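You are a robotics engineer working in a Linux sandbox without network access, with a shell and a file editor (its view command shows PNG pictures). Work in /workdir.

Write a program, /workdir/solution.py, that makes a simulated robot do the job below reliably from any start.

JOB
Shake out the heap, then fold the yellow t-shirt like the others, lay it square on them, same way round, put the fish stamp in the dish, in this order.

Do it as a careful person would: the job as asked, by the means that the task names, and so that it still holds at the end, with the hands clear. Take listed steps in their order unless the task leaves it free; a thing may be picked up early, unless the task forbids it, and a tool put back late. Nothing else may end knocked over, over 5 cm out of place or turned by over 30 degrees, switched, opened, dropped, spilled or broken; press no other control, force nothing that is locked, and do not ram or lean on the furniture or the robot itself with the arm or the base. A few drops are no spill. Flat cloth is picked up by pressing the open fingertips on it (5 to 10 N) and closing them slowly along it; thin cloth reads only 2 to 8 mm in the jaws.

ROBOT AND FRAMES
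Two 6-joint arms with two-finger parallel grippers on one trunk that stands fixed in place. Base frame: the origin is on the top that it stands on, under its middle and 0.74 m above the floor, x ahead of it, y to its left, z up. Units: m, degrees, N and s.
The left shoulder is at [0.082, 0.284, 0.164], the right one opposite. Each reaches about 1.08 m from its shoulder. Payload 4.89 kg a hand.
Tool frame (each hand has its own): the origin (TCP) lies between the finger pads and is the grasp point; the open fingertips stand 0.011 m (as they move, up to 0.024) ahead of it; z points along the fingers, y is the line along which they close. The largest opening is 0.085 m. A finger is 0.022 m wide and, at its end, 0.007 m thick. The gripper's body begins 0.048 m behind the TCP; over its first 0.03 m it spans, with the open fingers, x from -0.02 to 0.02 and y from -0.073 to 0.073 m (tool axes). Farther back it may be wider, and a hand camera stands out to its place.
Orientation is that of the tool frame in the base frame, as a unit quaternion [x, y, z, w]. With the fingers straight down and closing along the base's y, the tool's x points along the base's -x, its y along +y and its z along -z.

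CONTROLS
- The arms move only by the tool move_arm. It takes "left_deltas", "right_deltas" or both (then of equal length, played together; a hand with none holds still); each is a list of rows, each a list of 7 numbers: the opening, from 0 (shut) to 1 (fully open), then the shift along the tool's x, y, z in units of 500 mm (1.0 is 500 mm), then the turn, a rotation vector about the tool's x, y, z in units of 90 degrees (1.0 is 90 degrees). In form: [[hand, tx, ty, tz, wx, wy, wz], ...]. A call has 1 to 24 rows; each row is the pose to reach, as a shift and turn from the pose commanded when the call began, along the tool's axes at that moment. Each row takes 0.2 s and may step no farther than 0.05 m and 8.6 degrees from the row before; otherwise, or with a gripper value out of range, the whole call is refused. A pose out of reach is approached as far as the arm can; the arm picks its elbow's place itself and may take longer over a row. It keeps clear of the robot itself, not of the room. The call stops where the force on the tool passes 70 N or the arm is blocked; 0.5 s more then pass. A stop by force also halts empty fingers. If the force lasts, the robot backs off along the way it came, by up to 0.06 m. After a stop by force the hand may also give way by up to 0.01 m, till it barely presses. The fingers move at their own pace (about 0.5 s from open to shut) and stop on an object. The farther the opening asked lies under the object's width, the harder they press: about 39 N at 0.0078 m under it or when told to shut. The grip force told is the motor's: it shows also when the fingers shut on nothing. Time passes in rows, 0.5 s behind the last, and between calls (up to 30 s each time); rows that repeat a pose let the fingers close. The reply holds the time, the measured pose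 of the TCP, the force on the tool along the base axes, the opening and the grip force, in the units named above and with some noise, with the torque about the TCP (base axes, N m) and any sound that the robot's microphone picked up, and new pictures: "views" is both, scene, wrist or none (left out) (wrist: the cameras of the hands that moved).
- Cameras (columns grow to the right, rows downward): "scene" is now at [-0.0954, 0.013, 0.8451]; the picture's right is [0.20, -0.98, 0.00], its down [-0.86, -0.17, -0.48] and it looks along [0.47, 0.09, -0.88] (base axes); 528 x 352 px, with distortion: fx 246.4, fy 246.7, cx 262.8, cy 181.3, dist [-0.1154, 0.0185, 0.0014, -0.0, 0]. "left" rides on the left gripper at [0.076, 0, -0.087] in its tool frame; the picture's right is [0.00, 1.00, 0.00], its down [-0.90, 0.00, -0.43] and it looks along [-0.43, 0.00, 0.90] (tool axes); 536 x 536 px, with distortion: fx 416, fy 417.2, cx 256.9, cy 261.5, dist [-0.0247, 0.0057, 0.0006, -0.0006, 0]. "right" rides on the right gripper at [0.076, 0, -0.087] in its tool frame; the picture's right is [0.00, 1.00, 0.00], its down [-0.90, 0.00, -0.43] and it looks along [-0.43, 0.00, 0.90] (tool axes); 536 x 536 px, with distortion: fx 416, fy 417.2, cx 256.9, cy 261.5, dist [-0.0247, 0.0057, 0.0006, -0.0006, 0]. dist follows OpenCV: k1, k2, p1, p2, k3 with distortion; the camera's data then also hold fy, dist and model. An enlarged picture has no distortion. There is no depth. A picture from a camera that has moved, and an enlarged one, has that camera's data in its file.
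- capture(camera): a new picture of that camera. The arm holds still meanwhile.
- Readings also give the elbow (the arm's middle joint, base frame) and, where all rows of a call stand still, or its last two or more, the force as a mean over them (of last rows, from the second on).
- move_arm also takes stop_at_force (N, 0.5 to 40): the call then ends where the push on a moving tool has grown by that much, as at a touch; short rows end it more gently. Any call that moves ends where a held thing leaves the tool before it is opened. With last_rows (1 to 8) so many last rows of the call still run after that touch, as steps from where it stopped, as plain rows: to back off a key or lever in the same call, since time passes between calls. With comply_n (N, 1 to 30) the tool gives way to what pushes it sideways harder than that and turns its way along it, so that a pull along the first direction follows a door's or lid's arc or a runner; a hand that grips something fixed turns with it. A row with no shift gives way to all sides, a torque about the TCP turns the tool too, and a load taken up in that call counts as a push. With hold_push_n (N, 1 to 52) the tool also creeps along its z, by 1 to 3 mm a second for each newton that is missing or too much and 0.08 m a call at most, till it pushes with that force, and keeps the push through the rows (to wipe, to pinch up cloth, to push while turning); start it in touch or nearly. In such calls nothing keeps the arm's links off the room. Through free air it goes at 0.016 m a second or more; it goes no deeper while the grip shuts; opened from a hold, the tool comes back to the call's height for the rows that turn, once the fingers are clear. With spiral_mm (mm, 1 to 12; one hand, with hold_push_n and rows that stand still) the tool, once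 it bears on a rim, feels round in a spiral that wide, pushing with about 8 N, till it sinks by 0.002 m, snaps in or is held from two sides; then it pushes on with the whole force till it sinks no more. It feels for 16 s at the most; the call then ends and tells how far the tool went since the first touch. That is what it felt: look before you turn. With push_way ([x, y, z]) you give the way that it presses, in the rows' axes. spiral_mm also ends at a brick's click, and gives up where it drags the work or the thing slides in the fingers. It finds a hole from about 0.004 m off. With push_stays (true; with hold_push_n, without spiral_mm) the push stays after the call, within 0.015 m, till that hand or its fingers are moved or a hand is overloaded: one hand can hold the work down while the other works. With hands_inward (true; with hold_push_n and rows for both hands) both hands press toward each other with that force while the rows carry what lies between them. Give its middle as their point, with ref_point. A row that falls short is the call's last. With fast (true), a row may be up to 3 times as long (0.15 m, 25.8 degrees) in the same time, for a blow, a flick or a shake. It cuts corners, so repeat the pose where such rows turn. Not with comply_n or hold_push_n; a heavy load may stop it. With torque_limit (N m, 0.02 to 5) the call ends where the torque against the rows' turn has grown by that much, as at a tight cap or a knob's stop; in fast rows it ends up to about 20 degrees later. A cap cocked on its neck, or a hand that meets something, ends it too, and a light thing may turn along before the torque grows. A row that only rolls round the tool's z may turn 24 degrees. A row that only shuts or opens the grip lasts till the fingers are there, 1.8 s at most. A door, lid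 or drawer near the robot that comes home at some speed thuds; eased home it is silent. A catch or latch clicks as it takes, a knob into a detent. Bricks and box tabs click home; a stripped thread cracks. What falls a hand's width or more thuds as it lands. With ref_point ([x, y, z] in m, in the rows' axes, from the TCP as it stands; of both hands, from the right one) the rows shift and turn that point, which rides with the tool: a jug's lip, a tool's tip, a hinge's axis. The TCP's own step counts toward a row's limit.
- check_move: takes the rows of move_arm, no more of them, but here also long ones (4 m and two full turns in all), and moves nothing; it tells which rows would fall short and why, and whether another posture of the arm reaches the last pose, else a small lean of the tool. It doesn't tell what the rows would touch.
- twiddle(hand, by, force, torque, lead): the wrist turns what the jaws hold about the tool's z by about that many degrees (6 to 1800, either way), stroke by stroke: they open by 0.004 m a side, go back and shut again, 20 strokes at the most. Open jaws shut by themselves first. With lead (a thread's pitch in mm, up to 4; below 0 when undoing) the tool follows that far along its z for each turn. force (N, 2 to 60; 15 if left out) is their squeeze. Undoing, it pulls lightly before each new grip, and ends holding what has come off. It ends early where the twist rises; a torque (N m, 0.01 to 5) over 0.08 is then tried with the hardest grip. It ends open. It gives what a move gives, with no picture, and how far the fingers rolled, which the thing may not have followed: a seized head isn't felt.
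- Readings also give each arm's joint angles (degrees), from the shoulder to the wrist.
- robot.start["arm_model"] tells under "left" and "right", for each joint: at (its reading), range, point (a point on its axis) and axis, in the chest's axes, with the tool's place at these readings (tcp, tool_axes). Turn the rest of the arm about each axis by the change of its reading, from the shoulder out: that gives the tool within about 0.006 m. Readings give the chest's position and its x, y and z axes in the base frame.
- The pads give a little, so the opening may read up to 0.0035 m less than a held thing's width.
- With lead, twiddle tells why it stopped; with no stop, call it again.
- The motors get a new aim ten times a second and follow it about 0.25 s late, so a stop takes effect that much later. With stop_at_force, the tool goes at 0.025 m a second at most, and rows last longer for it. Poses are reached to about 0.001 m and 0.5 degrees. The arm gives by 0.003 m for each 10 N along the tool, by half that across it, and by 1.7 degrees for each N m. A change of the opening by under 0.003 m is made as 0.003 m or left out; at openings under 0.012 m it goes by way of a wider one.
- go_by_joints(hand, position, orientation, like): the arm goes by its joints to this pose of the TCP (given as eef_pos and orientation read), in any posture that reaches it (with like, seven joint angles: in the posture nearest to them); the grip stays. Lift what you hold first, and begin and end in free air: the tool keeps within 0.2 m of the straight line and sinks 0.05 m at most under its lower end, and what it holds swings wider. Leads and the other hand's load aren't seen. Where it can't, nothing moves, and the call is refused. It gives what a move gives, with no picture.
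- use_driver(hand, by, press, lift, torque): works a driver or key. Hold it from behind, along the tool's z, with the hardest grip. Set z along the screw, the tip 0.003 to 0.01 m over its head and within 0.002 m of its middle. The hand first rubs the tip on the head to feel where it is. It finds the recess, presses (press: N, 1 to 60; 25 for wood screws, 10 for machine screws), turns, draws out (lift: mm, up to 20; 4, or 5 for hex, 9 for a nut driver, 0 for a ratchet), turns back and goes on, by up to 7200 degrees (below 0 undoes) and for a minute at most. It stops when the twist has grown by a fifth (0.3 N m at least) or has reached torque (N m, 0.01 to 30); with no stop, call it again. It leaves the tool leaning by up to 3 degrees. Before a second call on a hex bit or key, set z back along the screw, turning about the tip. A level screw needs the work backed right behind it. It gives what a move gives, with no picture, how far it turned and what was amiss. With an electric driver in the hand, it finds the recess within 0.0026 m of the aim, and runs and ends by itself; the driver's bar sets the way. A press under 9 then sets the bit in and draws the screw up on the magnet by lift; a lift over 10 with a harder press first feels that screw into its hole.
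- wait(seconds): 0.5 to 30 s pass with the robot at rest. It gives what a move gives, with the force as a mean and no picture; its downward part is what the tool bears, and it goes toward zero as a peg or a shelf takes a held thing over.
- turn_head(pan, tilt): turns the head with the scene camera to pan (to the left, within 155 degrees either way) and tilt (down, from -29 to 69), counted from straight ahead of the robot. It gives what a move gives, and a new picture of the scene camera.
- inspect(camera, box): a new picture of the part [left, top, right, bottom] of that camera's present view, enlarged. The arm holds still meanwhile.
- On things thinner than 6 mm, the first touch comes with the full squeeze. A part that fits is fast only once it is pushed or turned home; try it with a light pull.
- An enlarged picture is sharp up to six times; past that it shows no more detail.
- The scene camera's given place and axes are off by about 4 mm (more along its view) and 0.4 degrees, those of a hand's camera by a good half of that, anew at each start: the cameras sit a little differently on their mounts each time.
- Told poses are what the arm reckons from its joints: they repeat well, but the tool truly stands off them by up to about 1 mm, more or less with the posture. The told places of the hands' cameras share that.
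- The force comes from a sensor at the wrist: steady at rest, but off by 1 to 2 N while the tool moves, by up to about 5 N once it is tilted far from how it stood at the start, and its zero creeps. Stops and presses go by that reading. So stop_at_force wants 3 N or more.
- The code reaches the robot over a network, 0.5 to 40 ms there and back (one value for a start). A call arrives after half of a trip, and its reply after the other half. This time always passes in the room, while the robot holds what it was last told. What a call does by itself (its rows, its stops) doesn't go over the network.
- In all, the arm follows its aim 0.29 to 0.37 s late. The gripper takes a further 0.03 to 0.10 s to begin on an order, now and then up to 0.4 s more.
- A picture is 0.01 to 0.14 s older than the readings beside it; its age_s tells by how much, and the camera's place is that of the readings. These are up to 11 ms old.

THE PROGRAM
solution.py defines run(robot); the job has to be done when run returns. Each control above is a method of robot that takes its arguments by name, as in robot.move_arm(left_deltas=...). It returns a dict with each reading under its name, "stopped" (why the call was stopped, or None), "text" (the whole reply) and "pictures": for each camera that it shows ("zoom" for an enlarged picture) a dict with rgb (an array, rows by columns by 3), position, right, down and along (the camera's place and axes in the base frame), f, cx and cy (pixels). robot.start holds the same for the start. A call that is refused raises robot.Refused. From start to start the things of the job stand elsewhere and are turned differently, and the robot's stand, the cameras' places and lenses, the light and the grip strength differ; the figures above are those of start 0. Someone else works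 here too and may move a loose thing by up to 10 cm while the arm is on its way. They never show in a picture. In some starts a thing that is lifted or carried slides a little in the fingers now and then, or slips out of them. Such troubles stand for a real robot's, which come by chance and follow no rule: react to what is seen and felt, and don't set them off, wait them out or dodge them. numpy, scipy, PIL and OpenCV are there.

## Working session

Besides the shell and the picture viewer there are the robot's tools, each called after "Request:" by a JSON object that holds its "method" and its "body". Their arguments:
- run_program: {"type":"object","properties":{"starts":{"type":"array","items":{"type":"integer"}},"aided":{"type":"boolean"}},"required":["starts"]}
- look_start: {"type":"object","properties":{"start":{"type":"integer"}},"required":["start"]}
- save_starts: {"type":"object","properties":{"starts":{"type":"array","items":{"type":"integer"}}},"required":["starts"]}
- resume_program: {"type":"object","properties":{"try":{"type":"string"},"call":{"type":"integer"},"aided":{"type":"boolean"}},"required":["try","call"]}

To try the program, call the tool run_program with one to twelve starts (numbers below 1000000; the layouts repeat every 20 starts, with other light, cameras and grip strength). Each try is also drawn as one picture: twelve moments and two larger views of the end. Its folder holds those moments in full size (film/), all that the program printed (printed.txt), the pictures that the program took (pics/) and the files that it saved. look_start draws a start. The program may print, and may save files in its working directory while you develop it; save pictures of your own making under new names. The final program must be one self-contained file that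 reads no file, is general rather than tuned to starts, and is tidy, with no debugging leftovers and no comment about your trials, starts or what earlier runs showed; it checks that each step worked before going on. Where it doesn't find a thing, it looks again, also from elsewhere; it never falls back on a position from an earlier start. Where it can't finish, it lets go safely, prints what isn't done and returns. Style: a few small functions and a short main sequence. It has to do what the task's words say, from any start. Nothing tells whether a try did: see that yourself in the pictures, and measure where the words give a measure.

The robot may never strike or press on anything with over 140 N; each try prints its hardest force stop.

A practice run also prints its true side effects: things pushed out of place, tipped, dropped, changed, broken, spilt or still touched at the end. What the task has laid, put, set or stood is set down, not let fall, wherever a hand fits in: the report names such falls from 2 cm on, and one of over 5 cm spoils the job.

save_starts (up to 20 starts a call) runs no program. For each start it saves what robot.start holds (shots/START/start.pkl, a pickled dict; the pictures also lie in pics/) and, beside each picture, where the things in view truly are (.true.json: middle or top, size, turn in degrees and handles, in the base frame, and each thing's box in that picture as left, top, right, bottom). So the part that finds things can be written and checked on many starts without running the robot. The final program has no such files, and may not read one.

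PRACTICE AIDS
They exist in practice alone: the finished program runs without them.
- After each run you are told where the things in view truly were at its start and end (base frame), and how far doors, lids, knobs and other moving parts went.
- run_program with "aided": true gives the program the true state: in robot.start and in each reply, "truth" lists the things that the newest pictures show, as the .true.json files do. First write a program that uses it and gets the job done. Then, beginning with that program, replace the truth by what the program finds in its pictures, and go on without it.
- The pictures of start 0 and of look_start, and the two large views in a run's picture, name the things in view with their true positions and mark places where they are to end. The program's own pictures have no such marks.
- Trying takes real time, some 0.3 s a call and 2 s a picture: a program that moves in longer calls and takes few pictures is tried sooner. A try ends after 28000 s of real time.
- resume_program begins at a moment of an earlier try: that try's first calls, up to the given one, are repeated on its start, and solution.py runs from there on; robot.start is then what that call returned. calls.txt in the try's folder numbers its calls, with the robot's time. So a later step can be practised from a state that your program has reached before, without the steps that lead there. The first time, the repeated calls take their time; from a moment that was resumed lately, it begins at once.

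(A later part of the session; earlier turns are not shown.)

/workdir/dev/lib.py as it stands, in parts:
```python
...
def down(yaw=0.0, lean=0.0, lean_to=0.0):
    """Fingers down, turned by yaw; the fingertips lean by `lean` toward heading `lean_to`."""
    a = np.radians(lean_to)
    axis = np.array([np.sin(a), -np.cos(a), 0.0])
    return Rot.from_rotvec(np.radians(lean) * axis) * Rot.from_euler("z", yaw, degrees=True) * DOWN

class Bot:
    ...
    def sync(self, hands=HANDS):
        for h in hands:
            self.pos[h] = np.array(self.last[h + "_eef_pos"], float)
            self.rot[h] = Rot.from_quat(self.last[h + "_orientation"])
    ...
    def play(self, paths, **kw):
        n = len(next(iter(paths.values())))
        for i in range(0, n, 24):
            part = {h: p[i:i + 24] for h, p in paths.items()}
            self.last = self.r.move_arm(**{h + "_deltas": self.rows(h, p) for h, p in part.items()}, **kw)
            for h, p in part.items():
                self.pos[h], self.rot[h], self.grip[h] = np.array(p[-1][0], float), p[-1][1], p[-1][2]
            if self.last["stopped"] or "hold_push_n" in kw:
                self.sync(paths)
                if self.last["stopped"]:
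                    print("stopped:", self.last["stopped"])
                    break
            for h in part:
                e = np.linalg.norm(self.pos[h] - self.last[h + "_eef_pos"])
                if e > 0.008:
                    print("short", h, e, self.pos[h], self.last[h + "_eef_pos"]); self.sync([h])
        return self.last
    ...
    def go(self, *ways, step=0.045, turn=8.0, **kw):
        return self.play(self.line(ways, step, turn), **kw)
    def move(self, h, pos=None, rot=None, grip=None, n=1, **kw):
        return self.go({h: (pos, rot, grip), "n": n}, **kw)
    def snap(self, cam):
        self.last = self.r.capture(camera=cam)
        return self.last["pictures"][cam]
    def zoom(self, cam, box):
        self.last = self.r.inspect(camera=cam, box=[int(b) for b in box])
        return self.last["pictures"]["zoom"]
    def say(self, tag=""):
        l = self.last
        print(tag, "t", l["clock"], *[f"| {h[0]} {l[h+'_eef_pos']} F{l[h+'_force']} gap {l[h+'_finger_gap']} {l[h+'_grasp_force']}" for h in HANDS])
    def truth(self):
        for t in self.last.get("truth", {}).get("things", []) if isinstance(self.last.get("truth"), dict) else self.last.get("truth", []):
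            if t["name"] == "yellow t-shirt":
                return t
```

```bash
cd /workdir; ls runs/002_start0 runs/002_start0/*/; cat runs/002_start0/calls.txt; head -c 3000 runs/002_start0/printed.txt
cat > dev/mos.py <<'EOF'
import sys,cv2,numpy as np,glob,os
def mosaic(files,out,cols=4,w=480):
    ims=[]
    for f in files:
        im=cv2.imread(f) if isinstance(f,str) else f
        im=cv2.resize(im,(w,int(im.shape[0]*w/im.shape[1])),interpolation=cv2.INTER_AREA)
        if isinstance(f,str): cv2.putText(im,os.path.basename(f)[:-4],(3,16),0,0.55,(0,0,255),2)
        ims.append(im)
    rows=[]
    for i in range(0,len(ims),cols):
        r=ims[i:i+cols]; h=max(x.shape[0] for x in r)
        r=[np.pad(x,((0,h-x.shape[0]),(0,0),(0,0))) for x in r]+[np.zeros((h,w,3),np.uint8)]*(cols-len(r))
        rows.append(np.hstack(r))
    cv2.imwrite(out,np.vstack(rows))
if __name__=='__main__':
    mosaic(sys.argv[3:],'/workdir/pics/m.png',int(sys.argv[1]),int(sys.argv[2]))
EOF
python3 dev/mos.py 4 440 runs/002_start0/pics/*.png
```

```text
runs/002_start0:
calls.txt
film
film.png
pics
printed.txt
solution.py

runs/002_start0/film/:
00_0s.png
01_1s.png
02_3s.png
03_3s.png
04_5s.png
05_8s.png
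06_10s.png
07_12s.png
08_14s.png
09_14s.png
10_16s.png
11_16s.png

runs/002_start0/pics/:
000_left.json
000_left.png
000_right.json
000_right.png
000_scene.json
000_scene.png
001_left.json
001_left.png
001_right.json
001_right.png
001_scene.json
001_scene.png
002_left.json
002_left.png
002_right.json
002_right.png
002_scene.json
002_scene.png
003_left.json
003_left.png
003_right.json
003_right.png
003_scene.json
003_scene.png
004_left.json
004_left.png
004_right.json
004_right.png
004_scene.json
004_scene.png
005_scene.json
005_scene.png
006_zoom.json
006_zoom.png
007_scene.json
007_scene.png
008_scene.json
008_scene.png
009_scene.json
009_scene.png
1 1.3 s move_arm
2 3.5 s move_arm
3 5.3 s move_arm
4 8.4 s move_arm
5 9.8 s turn_head
6 9.8 s inspect
7 11.7 s turn_head
8 14.2 s turn_head
9 15.9 s turn_head
[{'name': 'yellow t-shirt', 'centre': [0.433, -0.096, 0.032], 'corners': [[0.531, -0.14, 0.002], [0.362, 0.004, 0.004], [0.332, -0.045, 0.004], [0.481, -0.213, 0.008]], 'top_z': 0.111, 'own_corners': [[0.354, -0.1, 0.001], [0.426, -0.091, 0.001], [0.482, -0.194, 0.001], [0.378, -0.019, 0.001]], 'lies_open': 0.21, 'neck': [0.517, -0.118, 0.005]}, {'name': 'fish stamp', 'centre': [0.276, 0.21, 0.023], 'size': [0.05, 0.03, 0.027], 'yaw': 90.0, 'tilt': 0, 'foot_top_z': [0.009, 0.036]}, {'name': 'dish', 'top': [0.416, 0.21, 0.013], 'size': [0.062, 0.077], 'yaw': 90.0}, {'name': 'folded yellow t-shirt', 'centre': [0.371, 0.415, 0.04], 'size': [0.189, 0.229, 0.021], 'yaw': 91.0, 'tilt': 0, 'foot_top_z': [0.03, 0.051]}, {'name': 'folded yellow t-shirt', 'centre': [0.361, 0.411, 0.019], 'size': [0.189, 0.229, 0.021], 'yaw': 89.0, 'tilt': 0, 'foot_top_z': [0.007, 0.031]}, {'name': 'dish', 'centre': [0.416, 0.21, 0.017], 'size': [0.07, 0.085, 0.016], 'yaw': 90.0, 'tilt': 0, 'foot_top_z':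 [0.009, 0.025]}, {'name': 'shirt board', 'centre': [0.366, 0.345, 0.005], 'size': [0.37, 0.3, 0.009], 'yaw': 90.0, 'tilt': 0, 'foot_top_z': [0.0, 0.009]}]
clock: 1.3
left_eef_pos: [0.4801, 0.3307, 0.3004]
left_orientation: [0.0, 1.0, 0.0, 0.001]
left_force: [-0.1, -0.4, -0.3]
left_ft_torque: [0.07, 0.02, 0.01]
left_finger_gap: 0.0851
left_grasp_force: 0.0
left_joint angles: [-6.2, -11.2, 0.0, 106.9, 95.8, 90.0, -6.2]
left_elbow: [-0.021, 0.404, 0.581]
right_eef_pos: [0.5203, -0.1003, 0.2504]
right_orientation: [0.0, 1.0, 0.0, 0.001]
right_force: [-0.1, -0.2, 0.1]
right_ft_torque: [0.04, -0.01, 0.0]
right_finger_gap: 0.0851
right_grasp_force: 0.0
right_joint angles: [20.9, 8.5, 0.0, 95.1, 103.7, 90.0, 21.0]
right_elbow: [0.1162, -0.3909, 0.5841]
left joints allow a turn about the tool's z of: [160.0, -180.0]
right joints allow a turn about the tool's z of: [150.0, -190.0]
chest position: [0.0, 0.0, 0.1641]
chest axes: [[1.0, 0.0001, 0.0], [-0.0001, 1.0, 0.0], [0.0, 0.0, 1.0]]
head pan, tilt: [11.3, 61.2]
clock: 5.3
left_eef_pos: [0.38, 0.2105, 0.1499]
left_orientation: [0.0, 1.0, 0.001, 0.0]
left_force: [0.2, 0.4, 0.3]
left_ft_torque: [-0.04, 0.03, 0.0]
left_finger_gap: 0.0851
left_grasp_force: 0.1
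left_joint angles: [12.8, -11.6, 0.0, 130.3, 118.7, 90.1, 12.8]
left_elbow: [-0.025, 0.4319, 0.5798]
right_eef_pos: [0.3501, -0.1498, 0.5996]
right_orientation: [0.0, 0.977, 0.0, -0.215]
right_force: [0.2, 0.8, 0.4]
right_ft_torque: [-0.06, 0.05, 0.05]
right_finger_gap: 0.0851
right_grasp_force: 0.1
right_joint angles: [18.2, 12.4, 0.0, 31.9, 20.6, 82.5, 16.6]
right_elbow: [0.1441, -0.3851, 0.5788]
left joints allow a turn about the tool's z of: [180.0, -160.0]
right joints allow a turn about the tool's z of: [150.0, -190.0]
chest position: [0.0, 0.0, 0.1641]
chest axes: [[1.0, 0.0, 0.0], [0.0, 1.0, 0.0], [0.0, 0.0, 1.0]]
head pan, tilt: [11.3, 61.2]
clock: 8.4
left_eef_pos: [0.4999, 0.5504, 0.3996]
left_orientation: [0.0, 1.0, -0.001, 0.0]
left_force: [-0.2, -0.7, -0.4]
left_ft_t
```

View /workdir/pics/m.png

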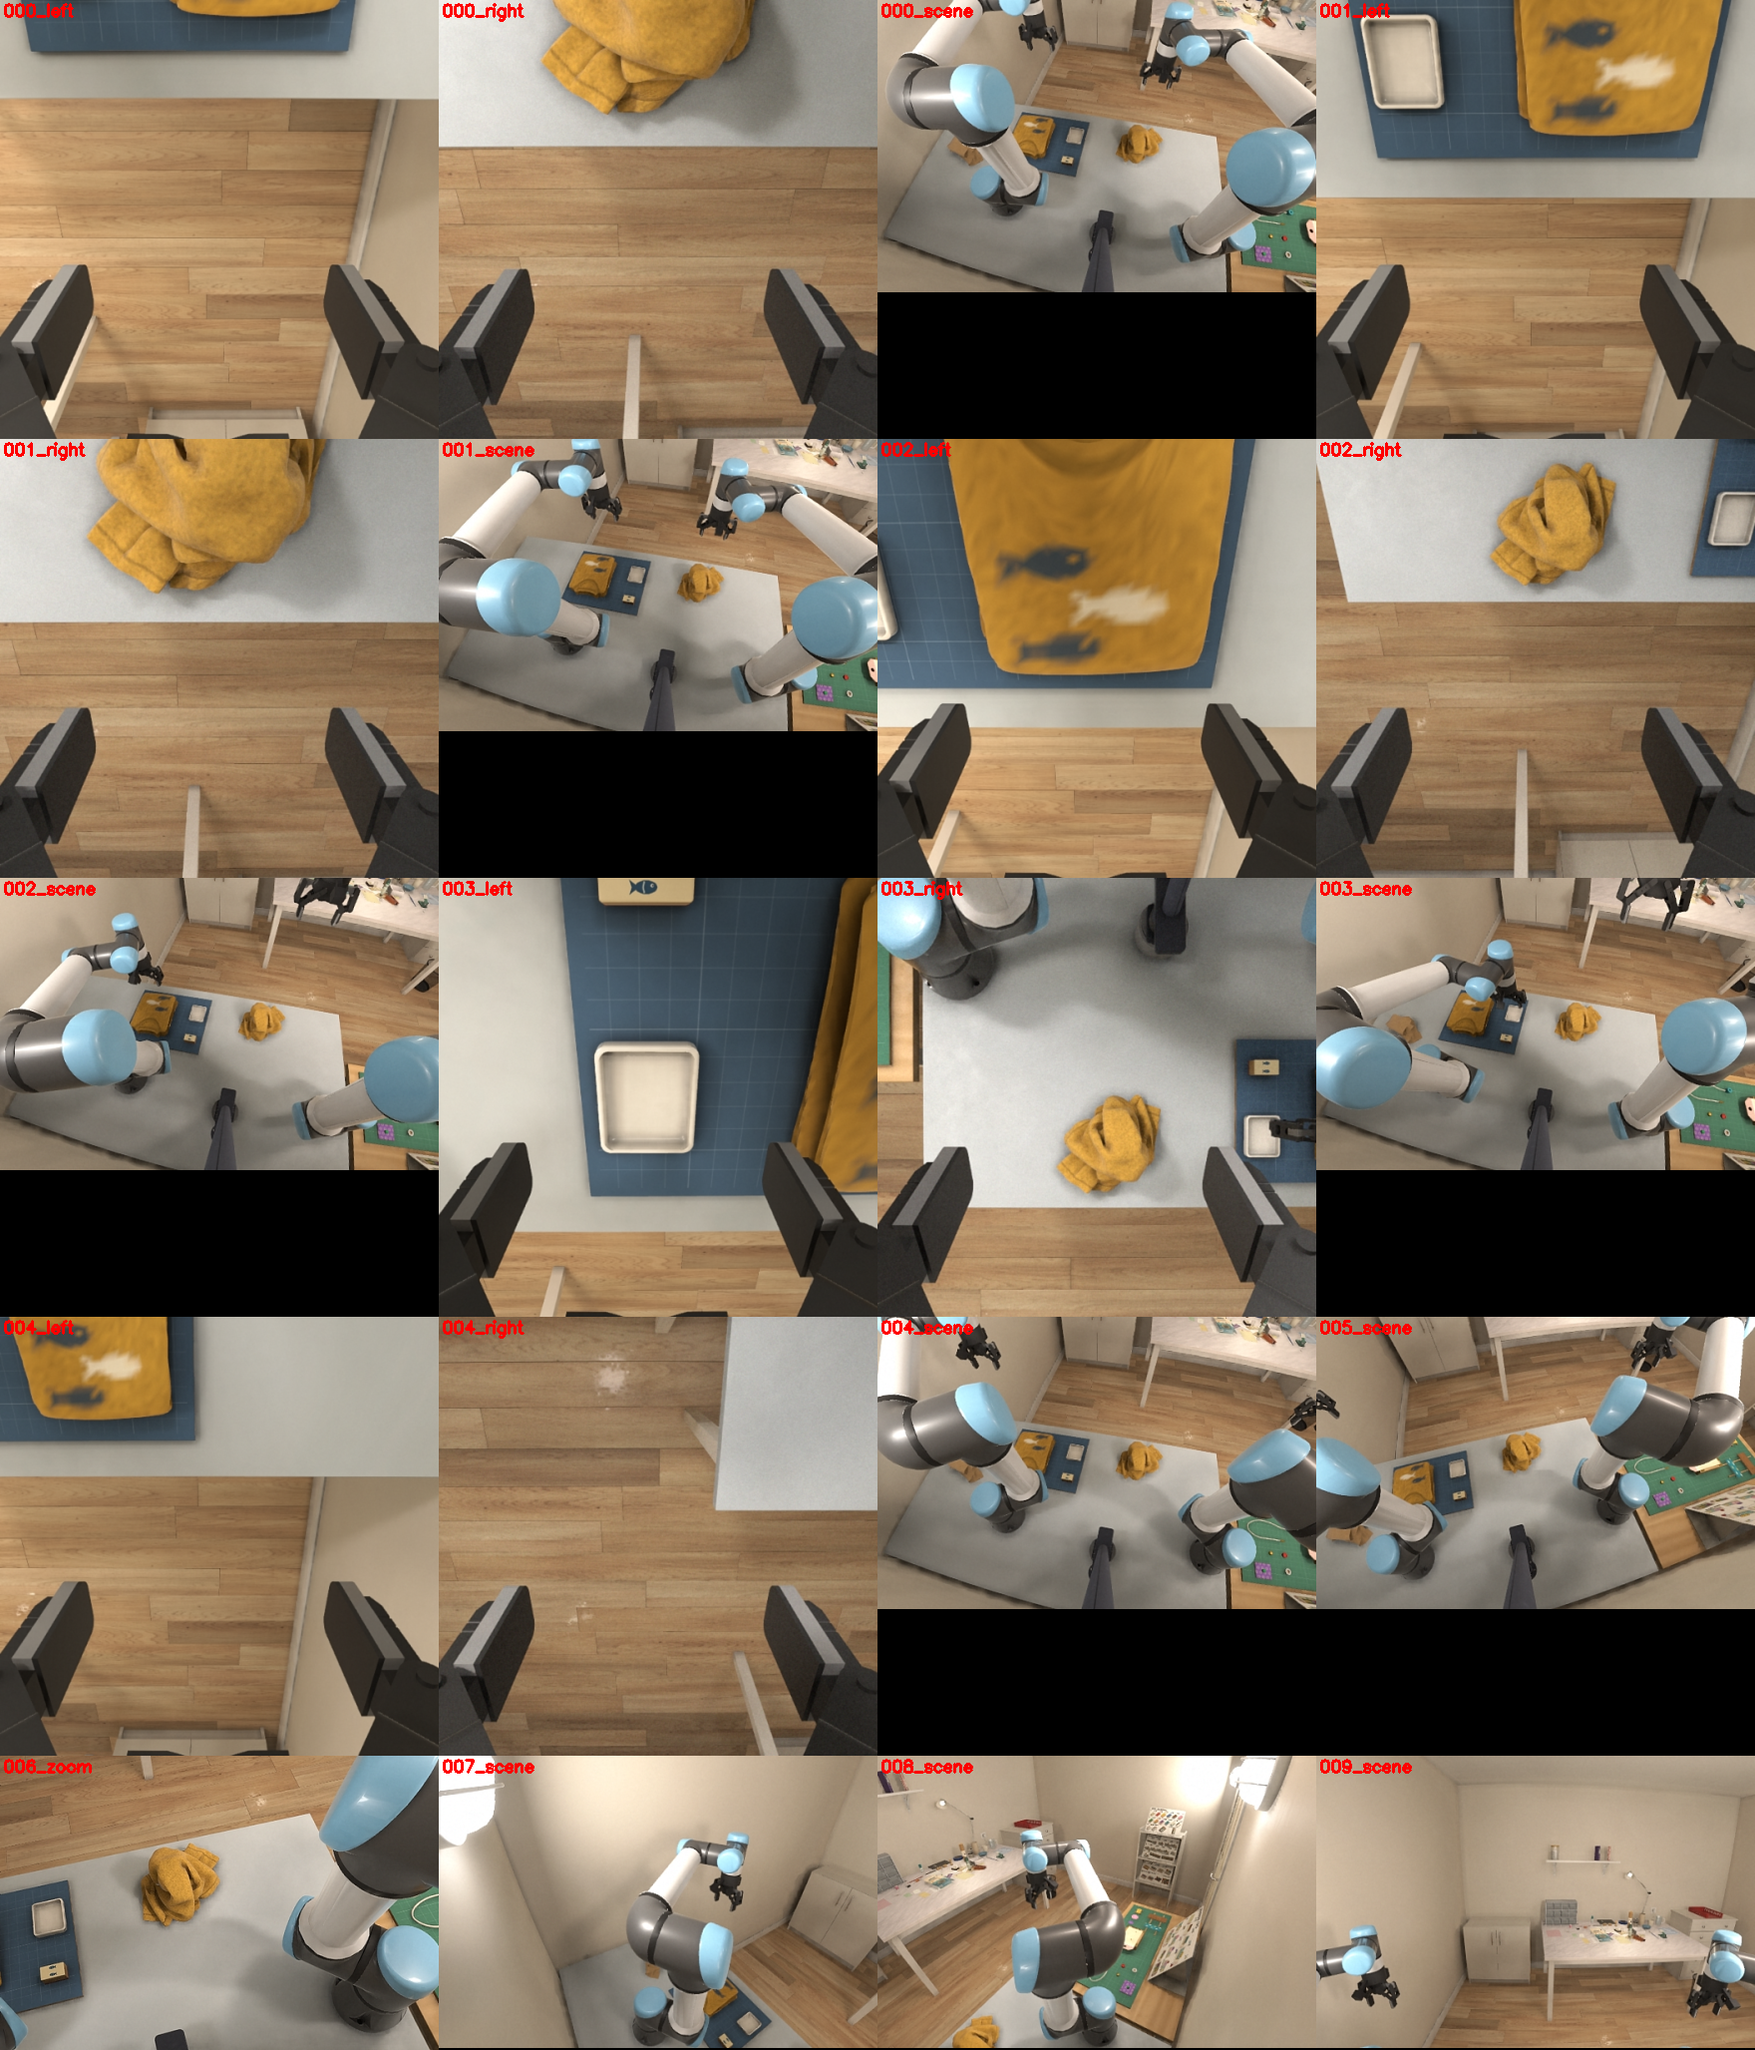

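```bash
cd /workdir; cat > dev/e2.py <<'EOF'
import time
def run(robot):
    b = Bot(robot)
    t0=time.time()
    def rep(tag):
        b.say(tag); print("   real", round(time.time()-t0), b.truth())
    b.last = robot.turn_head(pan=-12, tilt=45)
    b.go({"left": ([0.45, 0.35, 0.30], down(-90,40,-90), None), "right": ([0.44, -0.10, 0.16], None, None)})
    rep("above")
    b.move("right", [0.44,-0.10,0.05])
    b.move("right", grip=0, n=5, views="both"); rep("grip")
    b.move("right", [0.44,-0.15,0.62], views="both"); rep("lift")
    b.snap("left")
    p=np.array([0.44,-0.15,0.62])
    b.go(*[{"right":(p+[0,0,dz],None,None)} for dz in (0.12,0,0.12,0,0.12,0,0,0)], step=0.149, fast=True, views="scene"); rep("shake")
    b.snap("left")
    b.last=robot.wait(seconds=2); rep("wait")
    b.snap("left"); b.snap("scene"); rep("end")
EOF
cat dev/lib.py dev/e2.py > solution.py
```

```text
(no output)
```

Request:
{"method": "run_program", "body": {"starts": [0], "aided": true}}

```text
start 0: the program crashed; ended at 22 s after 11 calls; force stops 0; side effects: st tee is still touched; picture: runs/003_start0/film.png
truly, at the start (base frame, m): yellow t-shirt middle [0.433, -0.096, 0.032], its own corners (two of the hem, then the upper outer ends) [[0.354, -0.1, 0.001], [0.426, -0.091, 0.001], [0.482, -0.194, 0.001], [0.378, -0.019, 0.001]], the middle of its top edge [0.517, -0.118, 0.005], 21% lying open; fish stamp middle [0.276, 0.21, 0.023], turned 90.0 degrees; dish top [0.416, 0.21, 0.013], turned 90.0 degrees; folded yellow t-shirt middle [0.371, 0.415, 0.04], turned 91.0 degrees; folded yellow t-shirt middle [0.361, 0.411, 0.019], turned 89.0 degrees; dish middle [0.416, 0.21, 0.017], turned 90.0 degrees; shirt board middle [0.366, 0.345, 0.005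], turned 90.0 degrees
truly, at the end (base frame, m): yellow t-shirt middle [0.432, -0.151, 0.603], its own corners (two of the hem, then the upper outer ends) [[0.367, -0.199, 0.531], [0.405, -0.167, 0.589], [0.502, -0.204, 0.551], [0.378, -0.133, 0.435]], the middle of its top edge [0.529, -0.15, 0.583], 12% lying open; fish stamp middle [0.276, 0.21, 0.023], turned 90.0 degrees; dish top [0.416, 0.21, 0.013], turned 90.0 degrees; folded yellow t-shirt middle [0.371, 0.415, 0.04], turned 91.0 degrees; folded yellow t-shirt middle [0.361, 0.411, 0.019], turned 89.0 degrees; shirt board middle [0.366, 0.345, 0.005], turned 90.0 degrees; dish middle [0.416, 0.21, 0.017], turned 90.0 degrees
0.203, 0.007]], 'top_z': 0.086, 'own_corners': [[0.348, -0.102, 0.001], [0.422, -0.105, 0.001], [0.477, -0.191, 0.001], [0.378, -0.019, 0.001]], 'lies_open': 0.19, 'neck': [0.519, -0.119, 0.005]}
lift t 17.7 | l [0.4502, 0.3506, 0.3005] F[1.1, -1.0, 1.6] gap 0.0851 0.1 | r [0.4396, -0.15, 0.6196] F[0.3, -0.3, -0.7] gap 0.0128 38.6
   real 107 {'name': 'yellow t-shirt', 'centre': [0.432, -0.151, 0.56], 'corners': [[0.514, -0.208, 0.515], [0.53, -0.133, 0.541], [0.326, -0.143, 0.46], [0.376, -0.22, 0.517]], 'top_z': 0.654, 'own_corners': [[0.367, -0.199, 0.489], [0.405, -0.168, 0.546], [0.502, -0.204, 0.508], [0.378, -0.134, 0.393]], 'lies_open': 0.13, 'neck': [0.529, -0.15, 0.541]}
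short right 0.04250235287604674 [ 0.44 -0.15  0.62] [0.4398, -0.1496, 0.6625]
shake t 19.2 | l [0.4502, 0.3505, 0.3004] F[1.3, -1.1, 1.9] gap 0.0851 0.0 | r [0.4398, -0.1496, 0.6625] F[0.1, 0.1, -1.2] gap 0.0128 38.7
   real 128 {'name': 'yellow t-shirt', 'centre': [0.432, -0.151, 0.603], 'corners': [[0.514, -0.208, 0.558], [0.53, -0.133, 0.584], [0.332, -0.137, 0.489], [0.375, -0.22, 0.56]], 'top_z': 0.697, 'own_corners': [[0.367, -0.199, 0.531], [0.405, -0.167, 0.589], [0.502, -0.204, 0.551], [0.377, -0.133, 0.435]], 'lies_open': 0.12, 'neck': [0.529, -0.15, 0.583]}
wait t 21.7 | l [0.4502, 0.3505, 0.3004] F[1.2, -1.3, 1.8] gap 0.0851 0.1 | r [0.4398, -0.1496, 0.6626] F[-0.2, 0.1, -0.9] gap 0.0128 38.9
   real 151 {'name': 'yellow t-shirt', 'centre': [0.432, -0.151, 0.603], 'corners': [[0.514, -0.208, 0.558], [0.53, -0.133, 0.584], [0.327, -0.144, 0.503], [0.375, -0.22, 0.56]], 'top_z': 0.697, 'own_corners': [[0.367, -0.199, 0.531], [0.405, -0.167, 0.589], [0.502, -0.204, 0.551], [0.378, -0.133, 0.435]], 'lies_open': 0.12, 'neck': [0.529, -0.15, 0.583]}
Traceback (most recent call last):
  File "solution.py", line 94, in run
    b.snap("left"); b.snap("scene"); rep("end")
                                     ~~~^^^^^^^
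  File "solution.py", line 82, in rep
    b.say(tag); print("   real", round(time.time()-t0), b.truth())
    ~~~~~^^^^^
  File "solution.py", line 72, in say
    print(tag, "t", l["clock"], *[f"| {h[0]} {l[h+'_eef_pos']} F{l[h+'_force']} gap {l[h+'_finger_gap']} {l[h+'_grasp_force']}" for h in HANDS])
                    ~^^^^^^^^^
KeyError: 'clock'
```

```bash
cd /workdir; d=$(ls -d runs/* | tail -1); python3 dev/mos.py 3 500 $(ls $d/pics/*.png | tail -n +5)
```

```text
(no output)
```

View /workdir/pics/m.png

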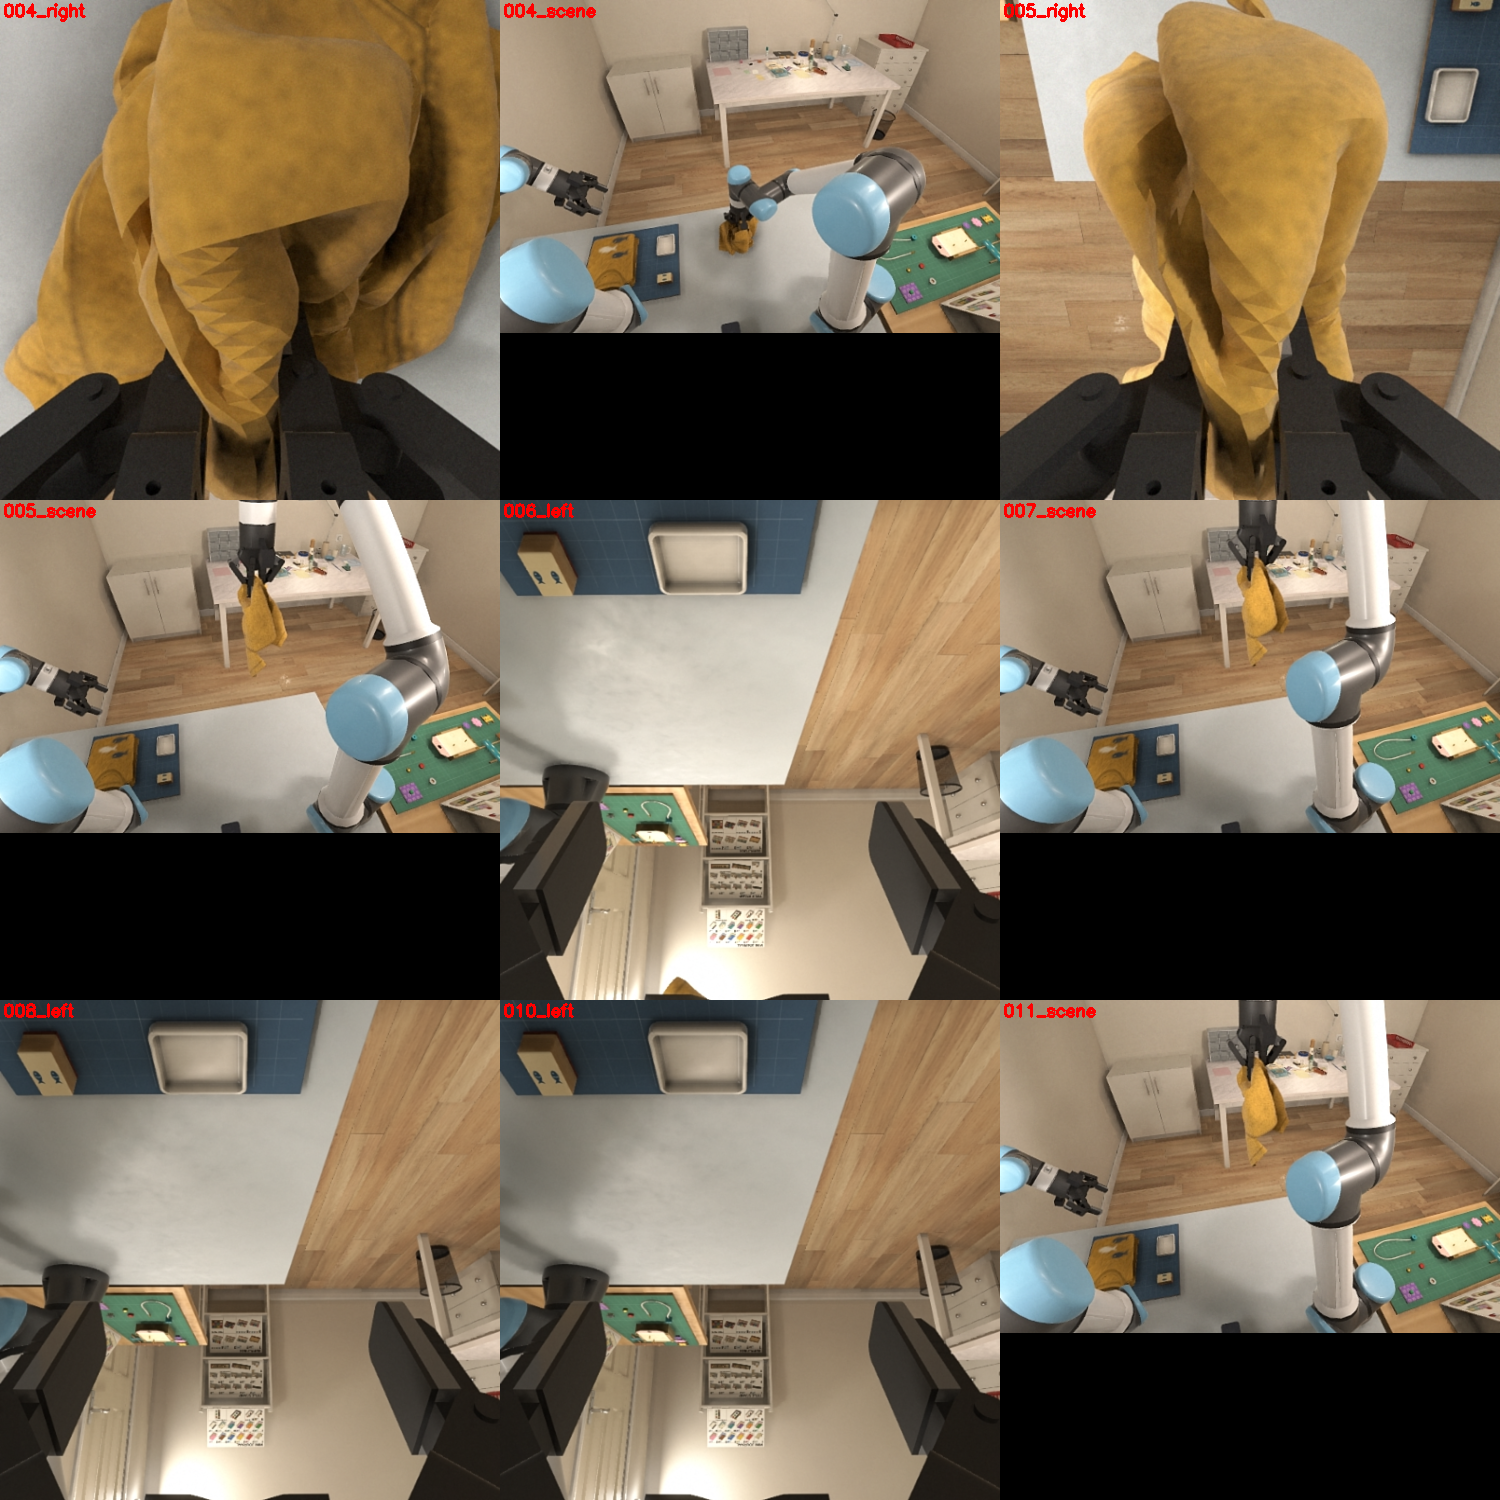

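```bash
cd /workdir; grep -o "real [0-9]*\|^[a-z]* t [0-9.]*" runs/003_start0/printed.txt | paste - - ; python3 -c "
import json
for i in (0,2): print(json.load(open(f'shots/{i}/pics/000_scene.true.json'))['things'][0])
import mujoco; print(mujoco.__version__)"
python3 - <<'EOF'
s=open('/workdir/dev/lib.py').read()
s=s.replace('''        self.last = self.r.capture(camera=cam)
''','''        self.last = {**self.last, **self.r.capture(camera=cam)}
''').replace('''        self.last = self.r.inspect(camera=cam, box=[int(b) for b in box])
''','''        self.last = {**self.last, **self.r.inspect(camera=cam, box=[int(b) for b in box])}
''').replace('''self.last[h + "_eef_pos"]); self.sync([h])''','''self.last[h + "_eef_pos"], self.last["text"][:200]); self.sync([h])''')
s+='''
import time
T0=time.time()
def rep(b,tag):
    b.say(tag); t=b.truth()
    print("   real", round(time.time()-T0), t and (t["own_corners"], t["neck"], t["lies_open"]))
'''
open('/workdir/dev/lib.py','w').write(s)
EOF
cat > dev/e3.py <<'EOF'
def run(robot):
    b = Bot(robot)
    t=b.truth(); c=np.array(t["own_corners"]); mid=np.array(t["centre"])
    key=round(robot.start["left_eef_pos"][0],3)
    print(time.time(), key)
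    b.last = robot.turn_head(pan=-12, tilt=45)
    order=np.argsort(-np.linalg.norm(c[:,:2]-mid[:2],axis=1))
    k=order[0] if key in (0.593,0.592,0.539) else order[1]
    p=c[k].copy(); d=(mid-p)[:2]; d/=np.linalg.norm(d); p[:2]+=0.012*d
    yaw=(np.degrees(np.arctan2(d[1],d[0]))+90)%180-90
    print("corner",k,yaw)
    b.go({"left": ([0.45, 0.35, 0.35], down(-90,60,-90), None), "right": ([p[0], p[1], 0.16], down(yaw), 0.5)})
    b.move("right", [p[0],p[1],0.035]); rep(b,"low")
    b.move("right", [p[0],p[1],0.015], stop_at_force=5, views="wrist"); rep(b,"touch")
    b.move("right", grip=0, n=6, hold_push_n=6, views="wrist"); rep(b,"grip")
    b.go({"right": ([p[0],p[1],0.2],None,None)},{"right":([0.44,-0.2,0.66],down(0),None)}, views="both"); rep(b,"lift")
    b.snap("left")
EOF
cat dev/lib.py dev/e3.py > solution.py
```

```text
above t 4.6	real 4
grip t 14.3	real 70
lift t 17.7	real 107
shake t 19.2	real 128
wait t 21.7	real 151
{'name': 'yellow t-shirt', 'centre': [0.433, -0.096, 0.032], 'corners': [[0.531, -0.14, 0.002], [0.362, 0.004, 0.004], [0.332, -0.045, 0.004], [0.481, -0.213, 0.008]], 'top_z': 0.111, 'own_corners': [[0.354, -0.1, 0.001], [0.426, -0.091, 0.001], [0.482, -0.194, 0.001], [0.378, -0.019, 0.001]], 'lies_open': 0.21, 'neck': [0.517, -0.118, 0.005], 'box': [287, 150, 344, 197]}
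{'name': 'yellow t-shirt', 'centre': [0.427, -0.114, 0.032], 'corners': [[0.528, -0.166, 0.004], [0.379, 0.003, 0.008], [0.329, -0.07, 0.002], [0.498, -0.214, 0.004]], 'top_z': 0.111, 'own_corners': [[0.506, -0.11, 0.001], [0.434, -0.119, 0.001], [0.378, -0.016, 0.001], [0.482, -0.191, 0.001]], 'lies_open': 0.2, 'neck': [0.343, -0.092, 0.005], 'box': [254, 153, 308, 204]}
3.10.0
```

Request:
{"method": "run_program", "body": {"starts": [0,1,2,3], "aided": true}}

```text
start 0: the program ran to its end; ended at 19 s after 7 calls; force stops 0; side effects: st tee is still touched; picture: runs/004_start0/film.png
truly, at the start (base frame, m): yellow t-shirt middle [0.433, -0.096, 0.032], its own corners (two of the hem, then the upper outer ends) [[0.354, -0.1, 0.001], [0.426, -0.091, 0.001], [0.482, -0.194, 0.001], [0.378, -0.019, 0.001]], the middle of its top edge [0.517, -0.118, 0.005], 21% lying open; fish stamp middle [0.276, 0.21, 0.023], turned 90.0 degrees; dish top [0.416, 0.21, 0.013], turned 90.0 degrees; folded yellow t-shirt middle [0.371, 0.415, 0.04], turned 91.0 degrees; folded yellow t-shirt middle [0.361, 0.411, 0.019], turned 89.0 degrees; dish middle [0.416, 0.21, 0.017], turned 90.0 degrees; shirt board middle [0.366, 0.345, 0.005], turned 90.0 degrees
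truly, at the end (base frame, m): yellow t-shirt middle [0.411, -0.201, 0.414], its own corners (two of the hem, then the upper outer ends) [[0.481, -0.16, 0.202], [0.436, -0.164, 0.346], [0.453, -0.202, 0.643], [0.387, -0.236, 0.217]], the middle of its top edge [0.394, -0.289, 0.448], 11% lying open; fish stamp middle [0.276, 0.21, 0.023], turned 90.0 degrees; dish top [0.416, 0.21, 0.013], turned 90.0 degrees; folded yellow t-shirt middle [0.371, 0.415, 0.04], turned 91.0 degrees; folded yellow t-shirt middle [0.361, 0.411, 0.019], turned 89.0 degrees; shirt board middle [0.366, 0.345, 0.005], turned 90.0 degrees; dish middle [0.416, 0.21, 0.017], turned 90.0 degrees
1798076342.3626347 0.593
corner 2 -63.434948822922024
low t 6.2 | l [0.4502, 0.3506, 0.3499] F[0.8, -1.8, 2.9] gap 0.0851 0.0 | r [0.4767, -0.184, 0.0355] F[0.0, 0.2, -0.1] gap 0.0432 0.1
   real 13 ([[0.354, -0.1, 0.001], [0.426, -0.092, 0.001], [0.482, -0.194, 0.001], [0.378, -0.019, 0.001]], [0.517, -0.118, 0.005], 0.21)
stopped: stopped in row 1 (right hand): the force on the tool changed by as much as was asked; the commanded pose now lies on the row's line, as far along as the tool got
touch t 7.6 | l [0.4502, 0.3506, 0.35] F[0.6, -1.6, 2.9] gap 0.0851 0.0 | r [0.4773, -0.1835, 0.0243] F[-0.6, -0.2, 2.3] gap 0.0432 0.3
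   real 32 ([[0.354, -0.1, 0.001], [0.426, -0.092, 0.001], [0.483, -0.195, 0.005], [0.378, -0.019, 0.001]], [0.517, -0.119, 0.005], 0.21)
grip t 15.5 | l [0.4502, 0.3506, 0.35] F[0.7, -1.9, 3.0] gap 0.0851 0.1 | r [0.4776, -0.1832, 0.0264] F[1.2, -0.4, 6.8] gap 0.0076 4.0
   real 120 ([[0.354, -0.1, 0.002], [0.427, -0.093, 0.001], [0.482, -0.194, 0.012], [0.378, -0.019, 0.001]], [0.518, -0.119, 0.005], 0.2)
lift t 19.4 | l [0.4502, 0.3506, 0.35] F[0.7, -1.6, 3.0] gap 0.0851 0.1 | r [0.4405, -0.202, 0.6575] F[0.0, -0.4, -1.1] gap 0.0049 36.9
   real 161 ([[0.483, -0.167, 0.202], [0.439, -0.168, 0.347], [0.453, -0.202, 0.643], [0.388, -0.239, 0.217]], [0.389, -0.29, 0.449], 0.11)

start 1: the program ran to its end; ended at 18 s after 7 calls; force stops 0; side effects: st tee is still touched; picture: runs/004_start1/film.png
truly, at the start (base frame, m): yellow t-shirt middle [0.433, -0.096, 0.032], its own corners (two of the hem, then the upper outer ends) [[0.354, -0.1, 0.001], [0.426, -0.091, 0.001], [0.482, -0.194, 0.001], [0.378, -0.019, 0.001]], the middle of its top edge [0.517, -0.118, 0.005], 21% lying open; fish stamp middle [0.272, 0.213, 0.023], turned 94.0 degrees; dish top [0.412, 0.222, 0.013], turned 94.0 degrees; dish middle [0.412, 0.222, 0.017], turned 94.0 degrees; folded yellow t-shirt middle [0.353, 0.423, 0.04], turned 95.0 degrees; shirt board middle [0.353, 0.354, 0.005], turned 94.0 degrees; folded yellow t-shirt middle [0.341, 0.416, 0.019], turned 93.0 degrees
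truly, at the end (base frame, m): yellow t-shirt middle [0.464, -0.199, 0.456], its own corners (two of the hem, then the upper outer ends) [[0.408, -0.199, 0.375], [0.523, -0.225, 0.239], [0.473, -0.212, 0.269], [0.425, -0.196, 0.632]], the middle of its top edge [0.419, -0.147, 0.468], 12% lying open; fish stamp middle [0.272, 0.213, 0.023], turned 94.0 degrees; dish top [0.412, 0.222, 0.013], turned 94.0 degrees; folded yellow t-shirt middle [0.353, 0.423, 0.04], turned 95.0 degrees; folded yellow t-shirt middle [0.341, 0.416, 0.019], turned 93.0 degrees; shirt board middle [0.353, 0.354, 0.005], turned 94.0 degrees; dish middle [0.412, 0.222, 0.017], turned 94.0 degrees
1798076343.2582424 0.585
corner 3 -54.46232220802562
low t 5.9 | l [0.4497, 0.3501, 0.3502] F[0.6, -0.4, -3.9] gap 0.0851 0.1 | r [0.385, -0.0285, 0.0349] F[0.1, -0.1, 0.0] gap 0.0428 0.0
   real 14 ([[0.354, -0.1, 0.001], [0.426, -0.091, 0.001], [0.482, -0.194, 0.001], [0.378, -0.019, 0.001]], [0.517, -0.118, 0.005], 0.2)
stopped: stopped in row 1 (right hand): the force on the tool changed by as much as was asked; the commanded pose now lies on the row's line, as far along as the tool got
touch t 7.2 | l [0.4497, 0.3501, 0.3503] F[0.7, -0.6, -3.3] gap 0.0851 0.0 | r [0.3856, -0.0281, 0.0274] F[-0.1, -0.6, 2.5] gap 0.0432 0.8
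   real 34 ([[0.354, -0.1, 0.001], [0.426, -0.091, 0.001], [0.482, -0.194, 0.001], [0.379, -0.019, 0.001]], [0.517, -0.118, 0.005], 0.2)
grip t 14.4 | l [0.4497, 0.3501, 0.3503] F[0.5, -0.6, -3.8] gap 0.0851 0.1 | r [0.3852, -0.0285, 0.0289] F[0.8, 0.8, 5.9] gap 0.0076 8.4
   real 125 ([[0.354, -0.098, 0.001], [0.426, -0.091, 0.001], [0.482, -0.194, 0.001], [0.38, -0.013, 0.004]], [0.517, -0.118, 0.005], 0.19)
lift t 18.3 | l [0.4498, 0.3502, 0.3502] F[0.6, -0.5, -3.3] gap 0.0851 0.1 | r [0.4412, -0.1988, 0.6578] F[-0.2, -0.2, -0.5] gap 0.0071 7.1
   real 165 ([[0.408, -0.202, 0.375], [0.524, -0.226, 0.239], [0.475, -0.215, 0.27], [0.425, -0.196, 0.632]], [0.42, -0.149, 0.467], 0.12)

start 2: the program ran to its end; ended at 19 s after 7 calls; force stops 0; side effects: st tee is still touched; picture: runs/004_start2/film.png
truly, at the start (base frame, m): yellow t-shirt middle [0.427, -0.114, 0.032], its own corners (two of the hem, then the upper outer ends) [[0.506, -0.11, 0.001], [0.434, -0.119, 0.001], [0.378, -0.016, 0.001], [0.482, -0.191, 0.001]], the middle of its top edge [0.343, -0.092, 0.005], 20% lying open; fish stamp middle [0.265, 0.221, 0.023], turned 96.0 degrees; dish top [0.404, 0.235, 0.013], turned 96.0 degrees; dish middle [0.404, 0.235, 0.017], turned 96.0 degrees; shirt board middle [0.341, 0.364, 0.005], turned 96.0 degrees
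truly, at the end (base frame, m): yellow t-shirt middle [0.46, -0.215, 0.408], its own corners (two of the hem, then the upper outer ends) [[0.425, -0.149, 0.195], [0.513, -0.283, 0.358], [0.425, -0.199, 0.64], [0.507, -0.237, 0.21]], the middle of its top edge [0.455, -0.13, 0.435], 10% lying open; fish stamp middle [0.265, 0.221, 0.023], turned 96.0 degrees; dish top [0.404, 0.235, 0.013], turned 96.0 degrees; folded yellow t-shirt middle [0.339, 0.434, 0.04], turned 97.0 degrees; dish middle [0.404, 0.235, 0.017], turned 96.0 degrees; folded yellow t-shirt middle [0.327, 0.425, 0.019], turned 94.0 degrees; shirt board middle [0.341, 0.364, 0.005], turned 96.0 degrees
1798076343.2256134 0.539
corner 2 -63.43494882292202
low t 5.9 | l [0.4498, 0.3502, 0.3507] F[-2.2, 4.4, -6.5] gap 0.0851 0.1 | r [0.3839, -0.0268, 0.0346] F[0.3, -0.4, 0.6] gap 0.0424 0.0
   real 12 ([[0.506, -0.11, 0.001], [0.434, -0.119, 0.001], [0.377, -0.016, 0.001], [0.482, -0.191, 0.001]], [0.343, -0.092, 0.005], 0.2)
stopped: stopped in row 1 (right hand): the force on the tool changed by as much as was asked; the commanded pose now lies on the row's line, as far along as the tool got
touch t 7.3 | l [0.4498, 0.3502, 0.3507] F[-2.0, 4.6, -6.4] gap 0.0851 0.0 | r [0.3843, -0.0263, 0.0248] F[0.3, -0.7, 2.7] gap 0.0424 0.1
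   real 31 ([[0.506, -0.11, 0.001], [0.434, -0.118, 0.001], [0.377, -0.015, 0.004], [0.482, -0.191, 0.001]], [0.343, -0.092, 0.005], 0.2)
grip t 14.8 | l [0.4498, 0.3502, 0.3507] F[-2.1, 4.6, -6.4] gap 0.0851 0.1 | r [0.3841, -0.0268, 0.027] F[-0.8, -0.9, 6.1] gap 0.0077 5.3
   real 111 ([[0.506, -0.11, 0.002], [0.433, -0.118, 0.001], [0.38, -0.016, 0.009], [0.482, -0.191, 0.001]], [0.342, -0.091, 0.005], 0.2)
lift t 18.5 | l [0.4498, 0.3501, 0.3507] F[-2.2, 4.5, -6.2] gap 0.0851 0.1 | r [0.4354, -0.1997, 0.6588] F[0.4, 0.0, -0.4] gap 0.0045 26.7
   real 158 ([[0.427, -0.148, 0.195], [0.512, -0.285, 0.359], [0.424, -0.199, 0.64], [0.507, -0.238, 0.21]], [0.451, -0.132, 0.435], 0.1)

start 3: the program ran to its end; ended at 14 s after 7 calls; force stops 0; side effects: st tee is still touched; picture: runs/004_start3/film.png
truly, at the start (base frame, m): yellow t-shirt middle [0.427, -0.114, 0.032], its own corners (two of the hem, then the upper outer ends) [[0.506, -0.11, 0.001], [0.434, -0.119, 0.001], [0.378, -0.016, 0.001], [0.482, -0.191, 0.001]], the middle of its top edge [0.343, -0.092, 0.005], 20% lying open; fish stamp middle [0.211, 0.265, 0.023], turned 72.0 degrees; dish top [0.344, 0.221, 0.013], turned 72.0 degrees; dish middle [0.344, 0.221, 0.017], turned 72.0 degrees; folded yellow t-shirt middle [0.365, 0.43, 0.04], turned 73.0 degrees; shirt board middle [0.339, 0.365, 0.005], turned 72.0 degrees; folded yellow t-shirt middle [0.356, 0.428, 0.019], turned 70.0 degrees
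truly, at the end (base frame, m): yellow t-shirt middle [0.41, -0.196, 0.46], its own corners (two of the hem, then the upper outer ends) [[0.475, -0.203, 0.375], [0.356, -0.172, 0.243], [0.408, -0.174, 0.273], [0.456, -0.199, 0.631]], the middle of its top edge [0.452, -0.247, 0.472], 12% lying open; fish stamp middle [0.211, 0.265, 0.023], turned 72.0 degrees; dish top [0.344, 0.221, 0.013], turned 72.0 degrees; folded yellow t-shirt middle [0.365, 0.43, 0.04], turned 73.0 degrees; folded yellow t-shirt middle [0.356, 0.428, 0.019], turned 70.0 degrees; shirt board middle [0.339, 0.365, 0.005], turned 72.0 degrees; dish middle [0.344, 0.221, 0.017], turned 72.0 degrees
1798076342.3495042 0.566
corner 3 -54.462322208025626
low t 5.9 | l [0.4499, 0.3506, 0.3506] F[1.4, -1.9, 1.2] gap 0.0851 0.1 | r [0.4742, -0.1813, 0.0348] F[0.3, -0.3, 0.6] gap 0.0425 0.0
   real 13 ([[0.506, -0.11, 0.001], [0.434, -0.119, 0.001], [0.378, -0.016, 0.001], [0.482, -0.191, 0.001]], [0.343, -0.092, 0.005], 0.2)
stopped: stopped in row 1 (right hand): the force on the tool changed by as much as was asked; the commanded pose now lies on the row's line, as far along as the tool got
touch t 7.2 | l [0.4499, 0.3506, 0.3506] F[2.0, -1.9, 1.1] gap 0.0851 0.1 | r [0.4748, -0.1809, 0.0279] F[-0.6, -0.7, 3.5] gap 0.0425 0.0
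   real 33 ([[0.506, -0.11, 0.001], [0.434, -0.119, 0.001], [0.378, -0.016, 0.001], [0.482, -0.191, 0.001]], [0.343, -0.092, 0.005], 0.2)
grip t 10.4 | l [0.4499, 0.3506, 0.3506] F[1.6, -2.0, 1.1] gap 0.0851 0.1 | r [0.4752, -0.1807, 0.0295] F[1.5, -0.8, 6.1] gap 0.0059 29.4
   real 79 ([[0.506, -0.111, 0.001], [0.434, -0.119, 0.001], [0.378, -0.016, 0.001], [0.483, -0.195, 0.002]], [0.343, -0.093, 0.005], 0.19)
lift t 14.1 | l [0.4499, 0.3505, 0.3507] F[1.5, -2.0, 1.2] gap 0.0851 0.0 | r [0.4395, -0.1971, 0.6591] F[0.2, 0.9, -1.0] gap 0.0059 28.5
   real 123 ([[0.474, -0.206, 0.376], [0.358, -0.175, 0.243], [0.408, -0.174, 0.274], [0.456, -0.199, 0.632]], [0.45, -0.25, 0.473], 0.11)
```

```bash
cd /workdir; ls runs; for d in $(ls -d runs/* | tail -4); do head -2 $d/printed.txt; done;  python3 dev/mos.py 5 360 $(for d in $(ls -d runs/* | tail -4); do ls $d/pics/*.png | tail -n +5; done)
```

```text
002_start0
003_start0
004_start0
004_start1
004_start2
004_start3
1798076342.3626347 0.593
corner 2 -63.434948822922024
1798076343.2582424 0.585
corner 3 -54.46232220802562
1798076343.2256134 0.539
corner 2 -63.43494882292202
1798076342.3495042 0.566
corner 3 -54.462322208025626
```

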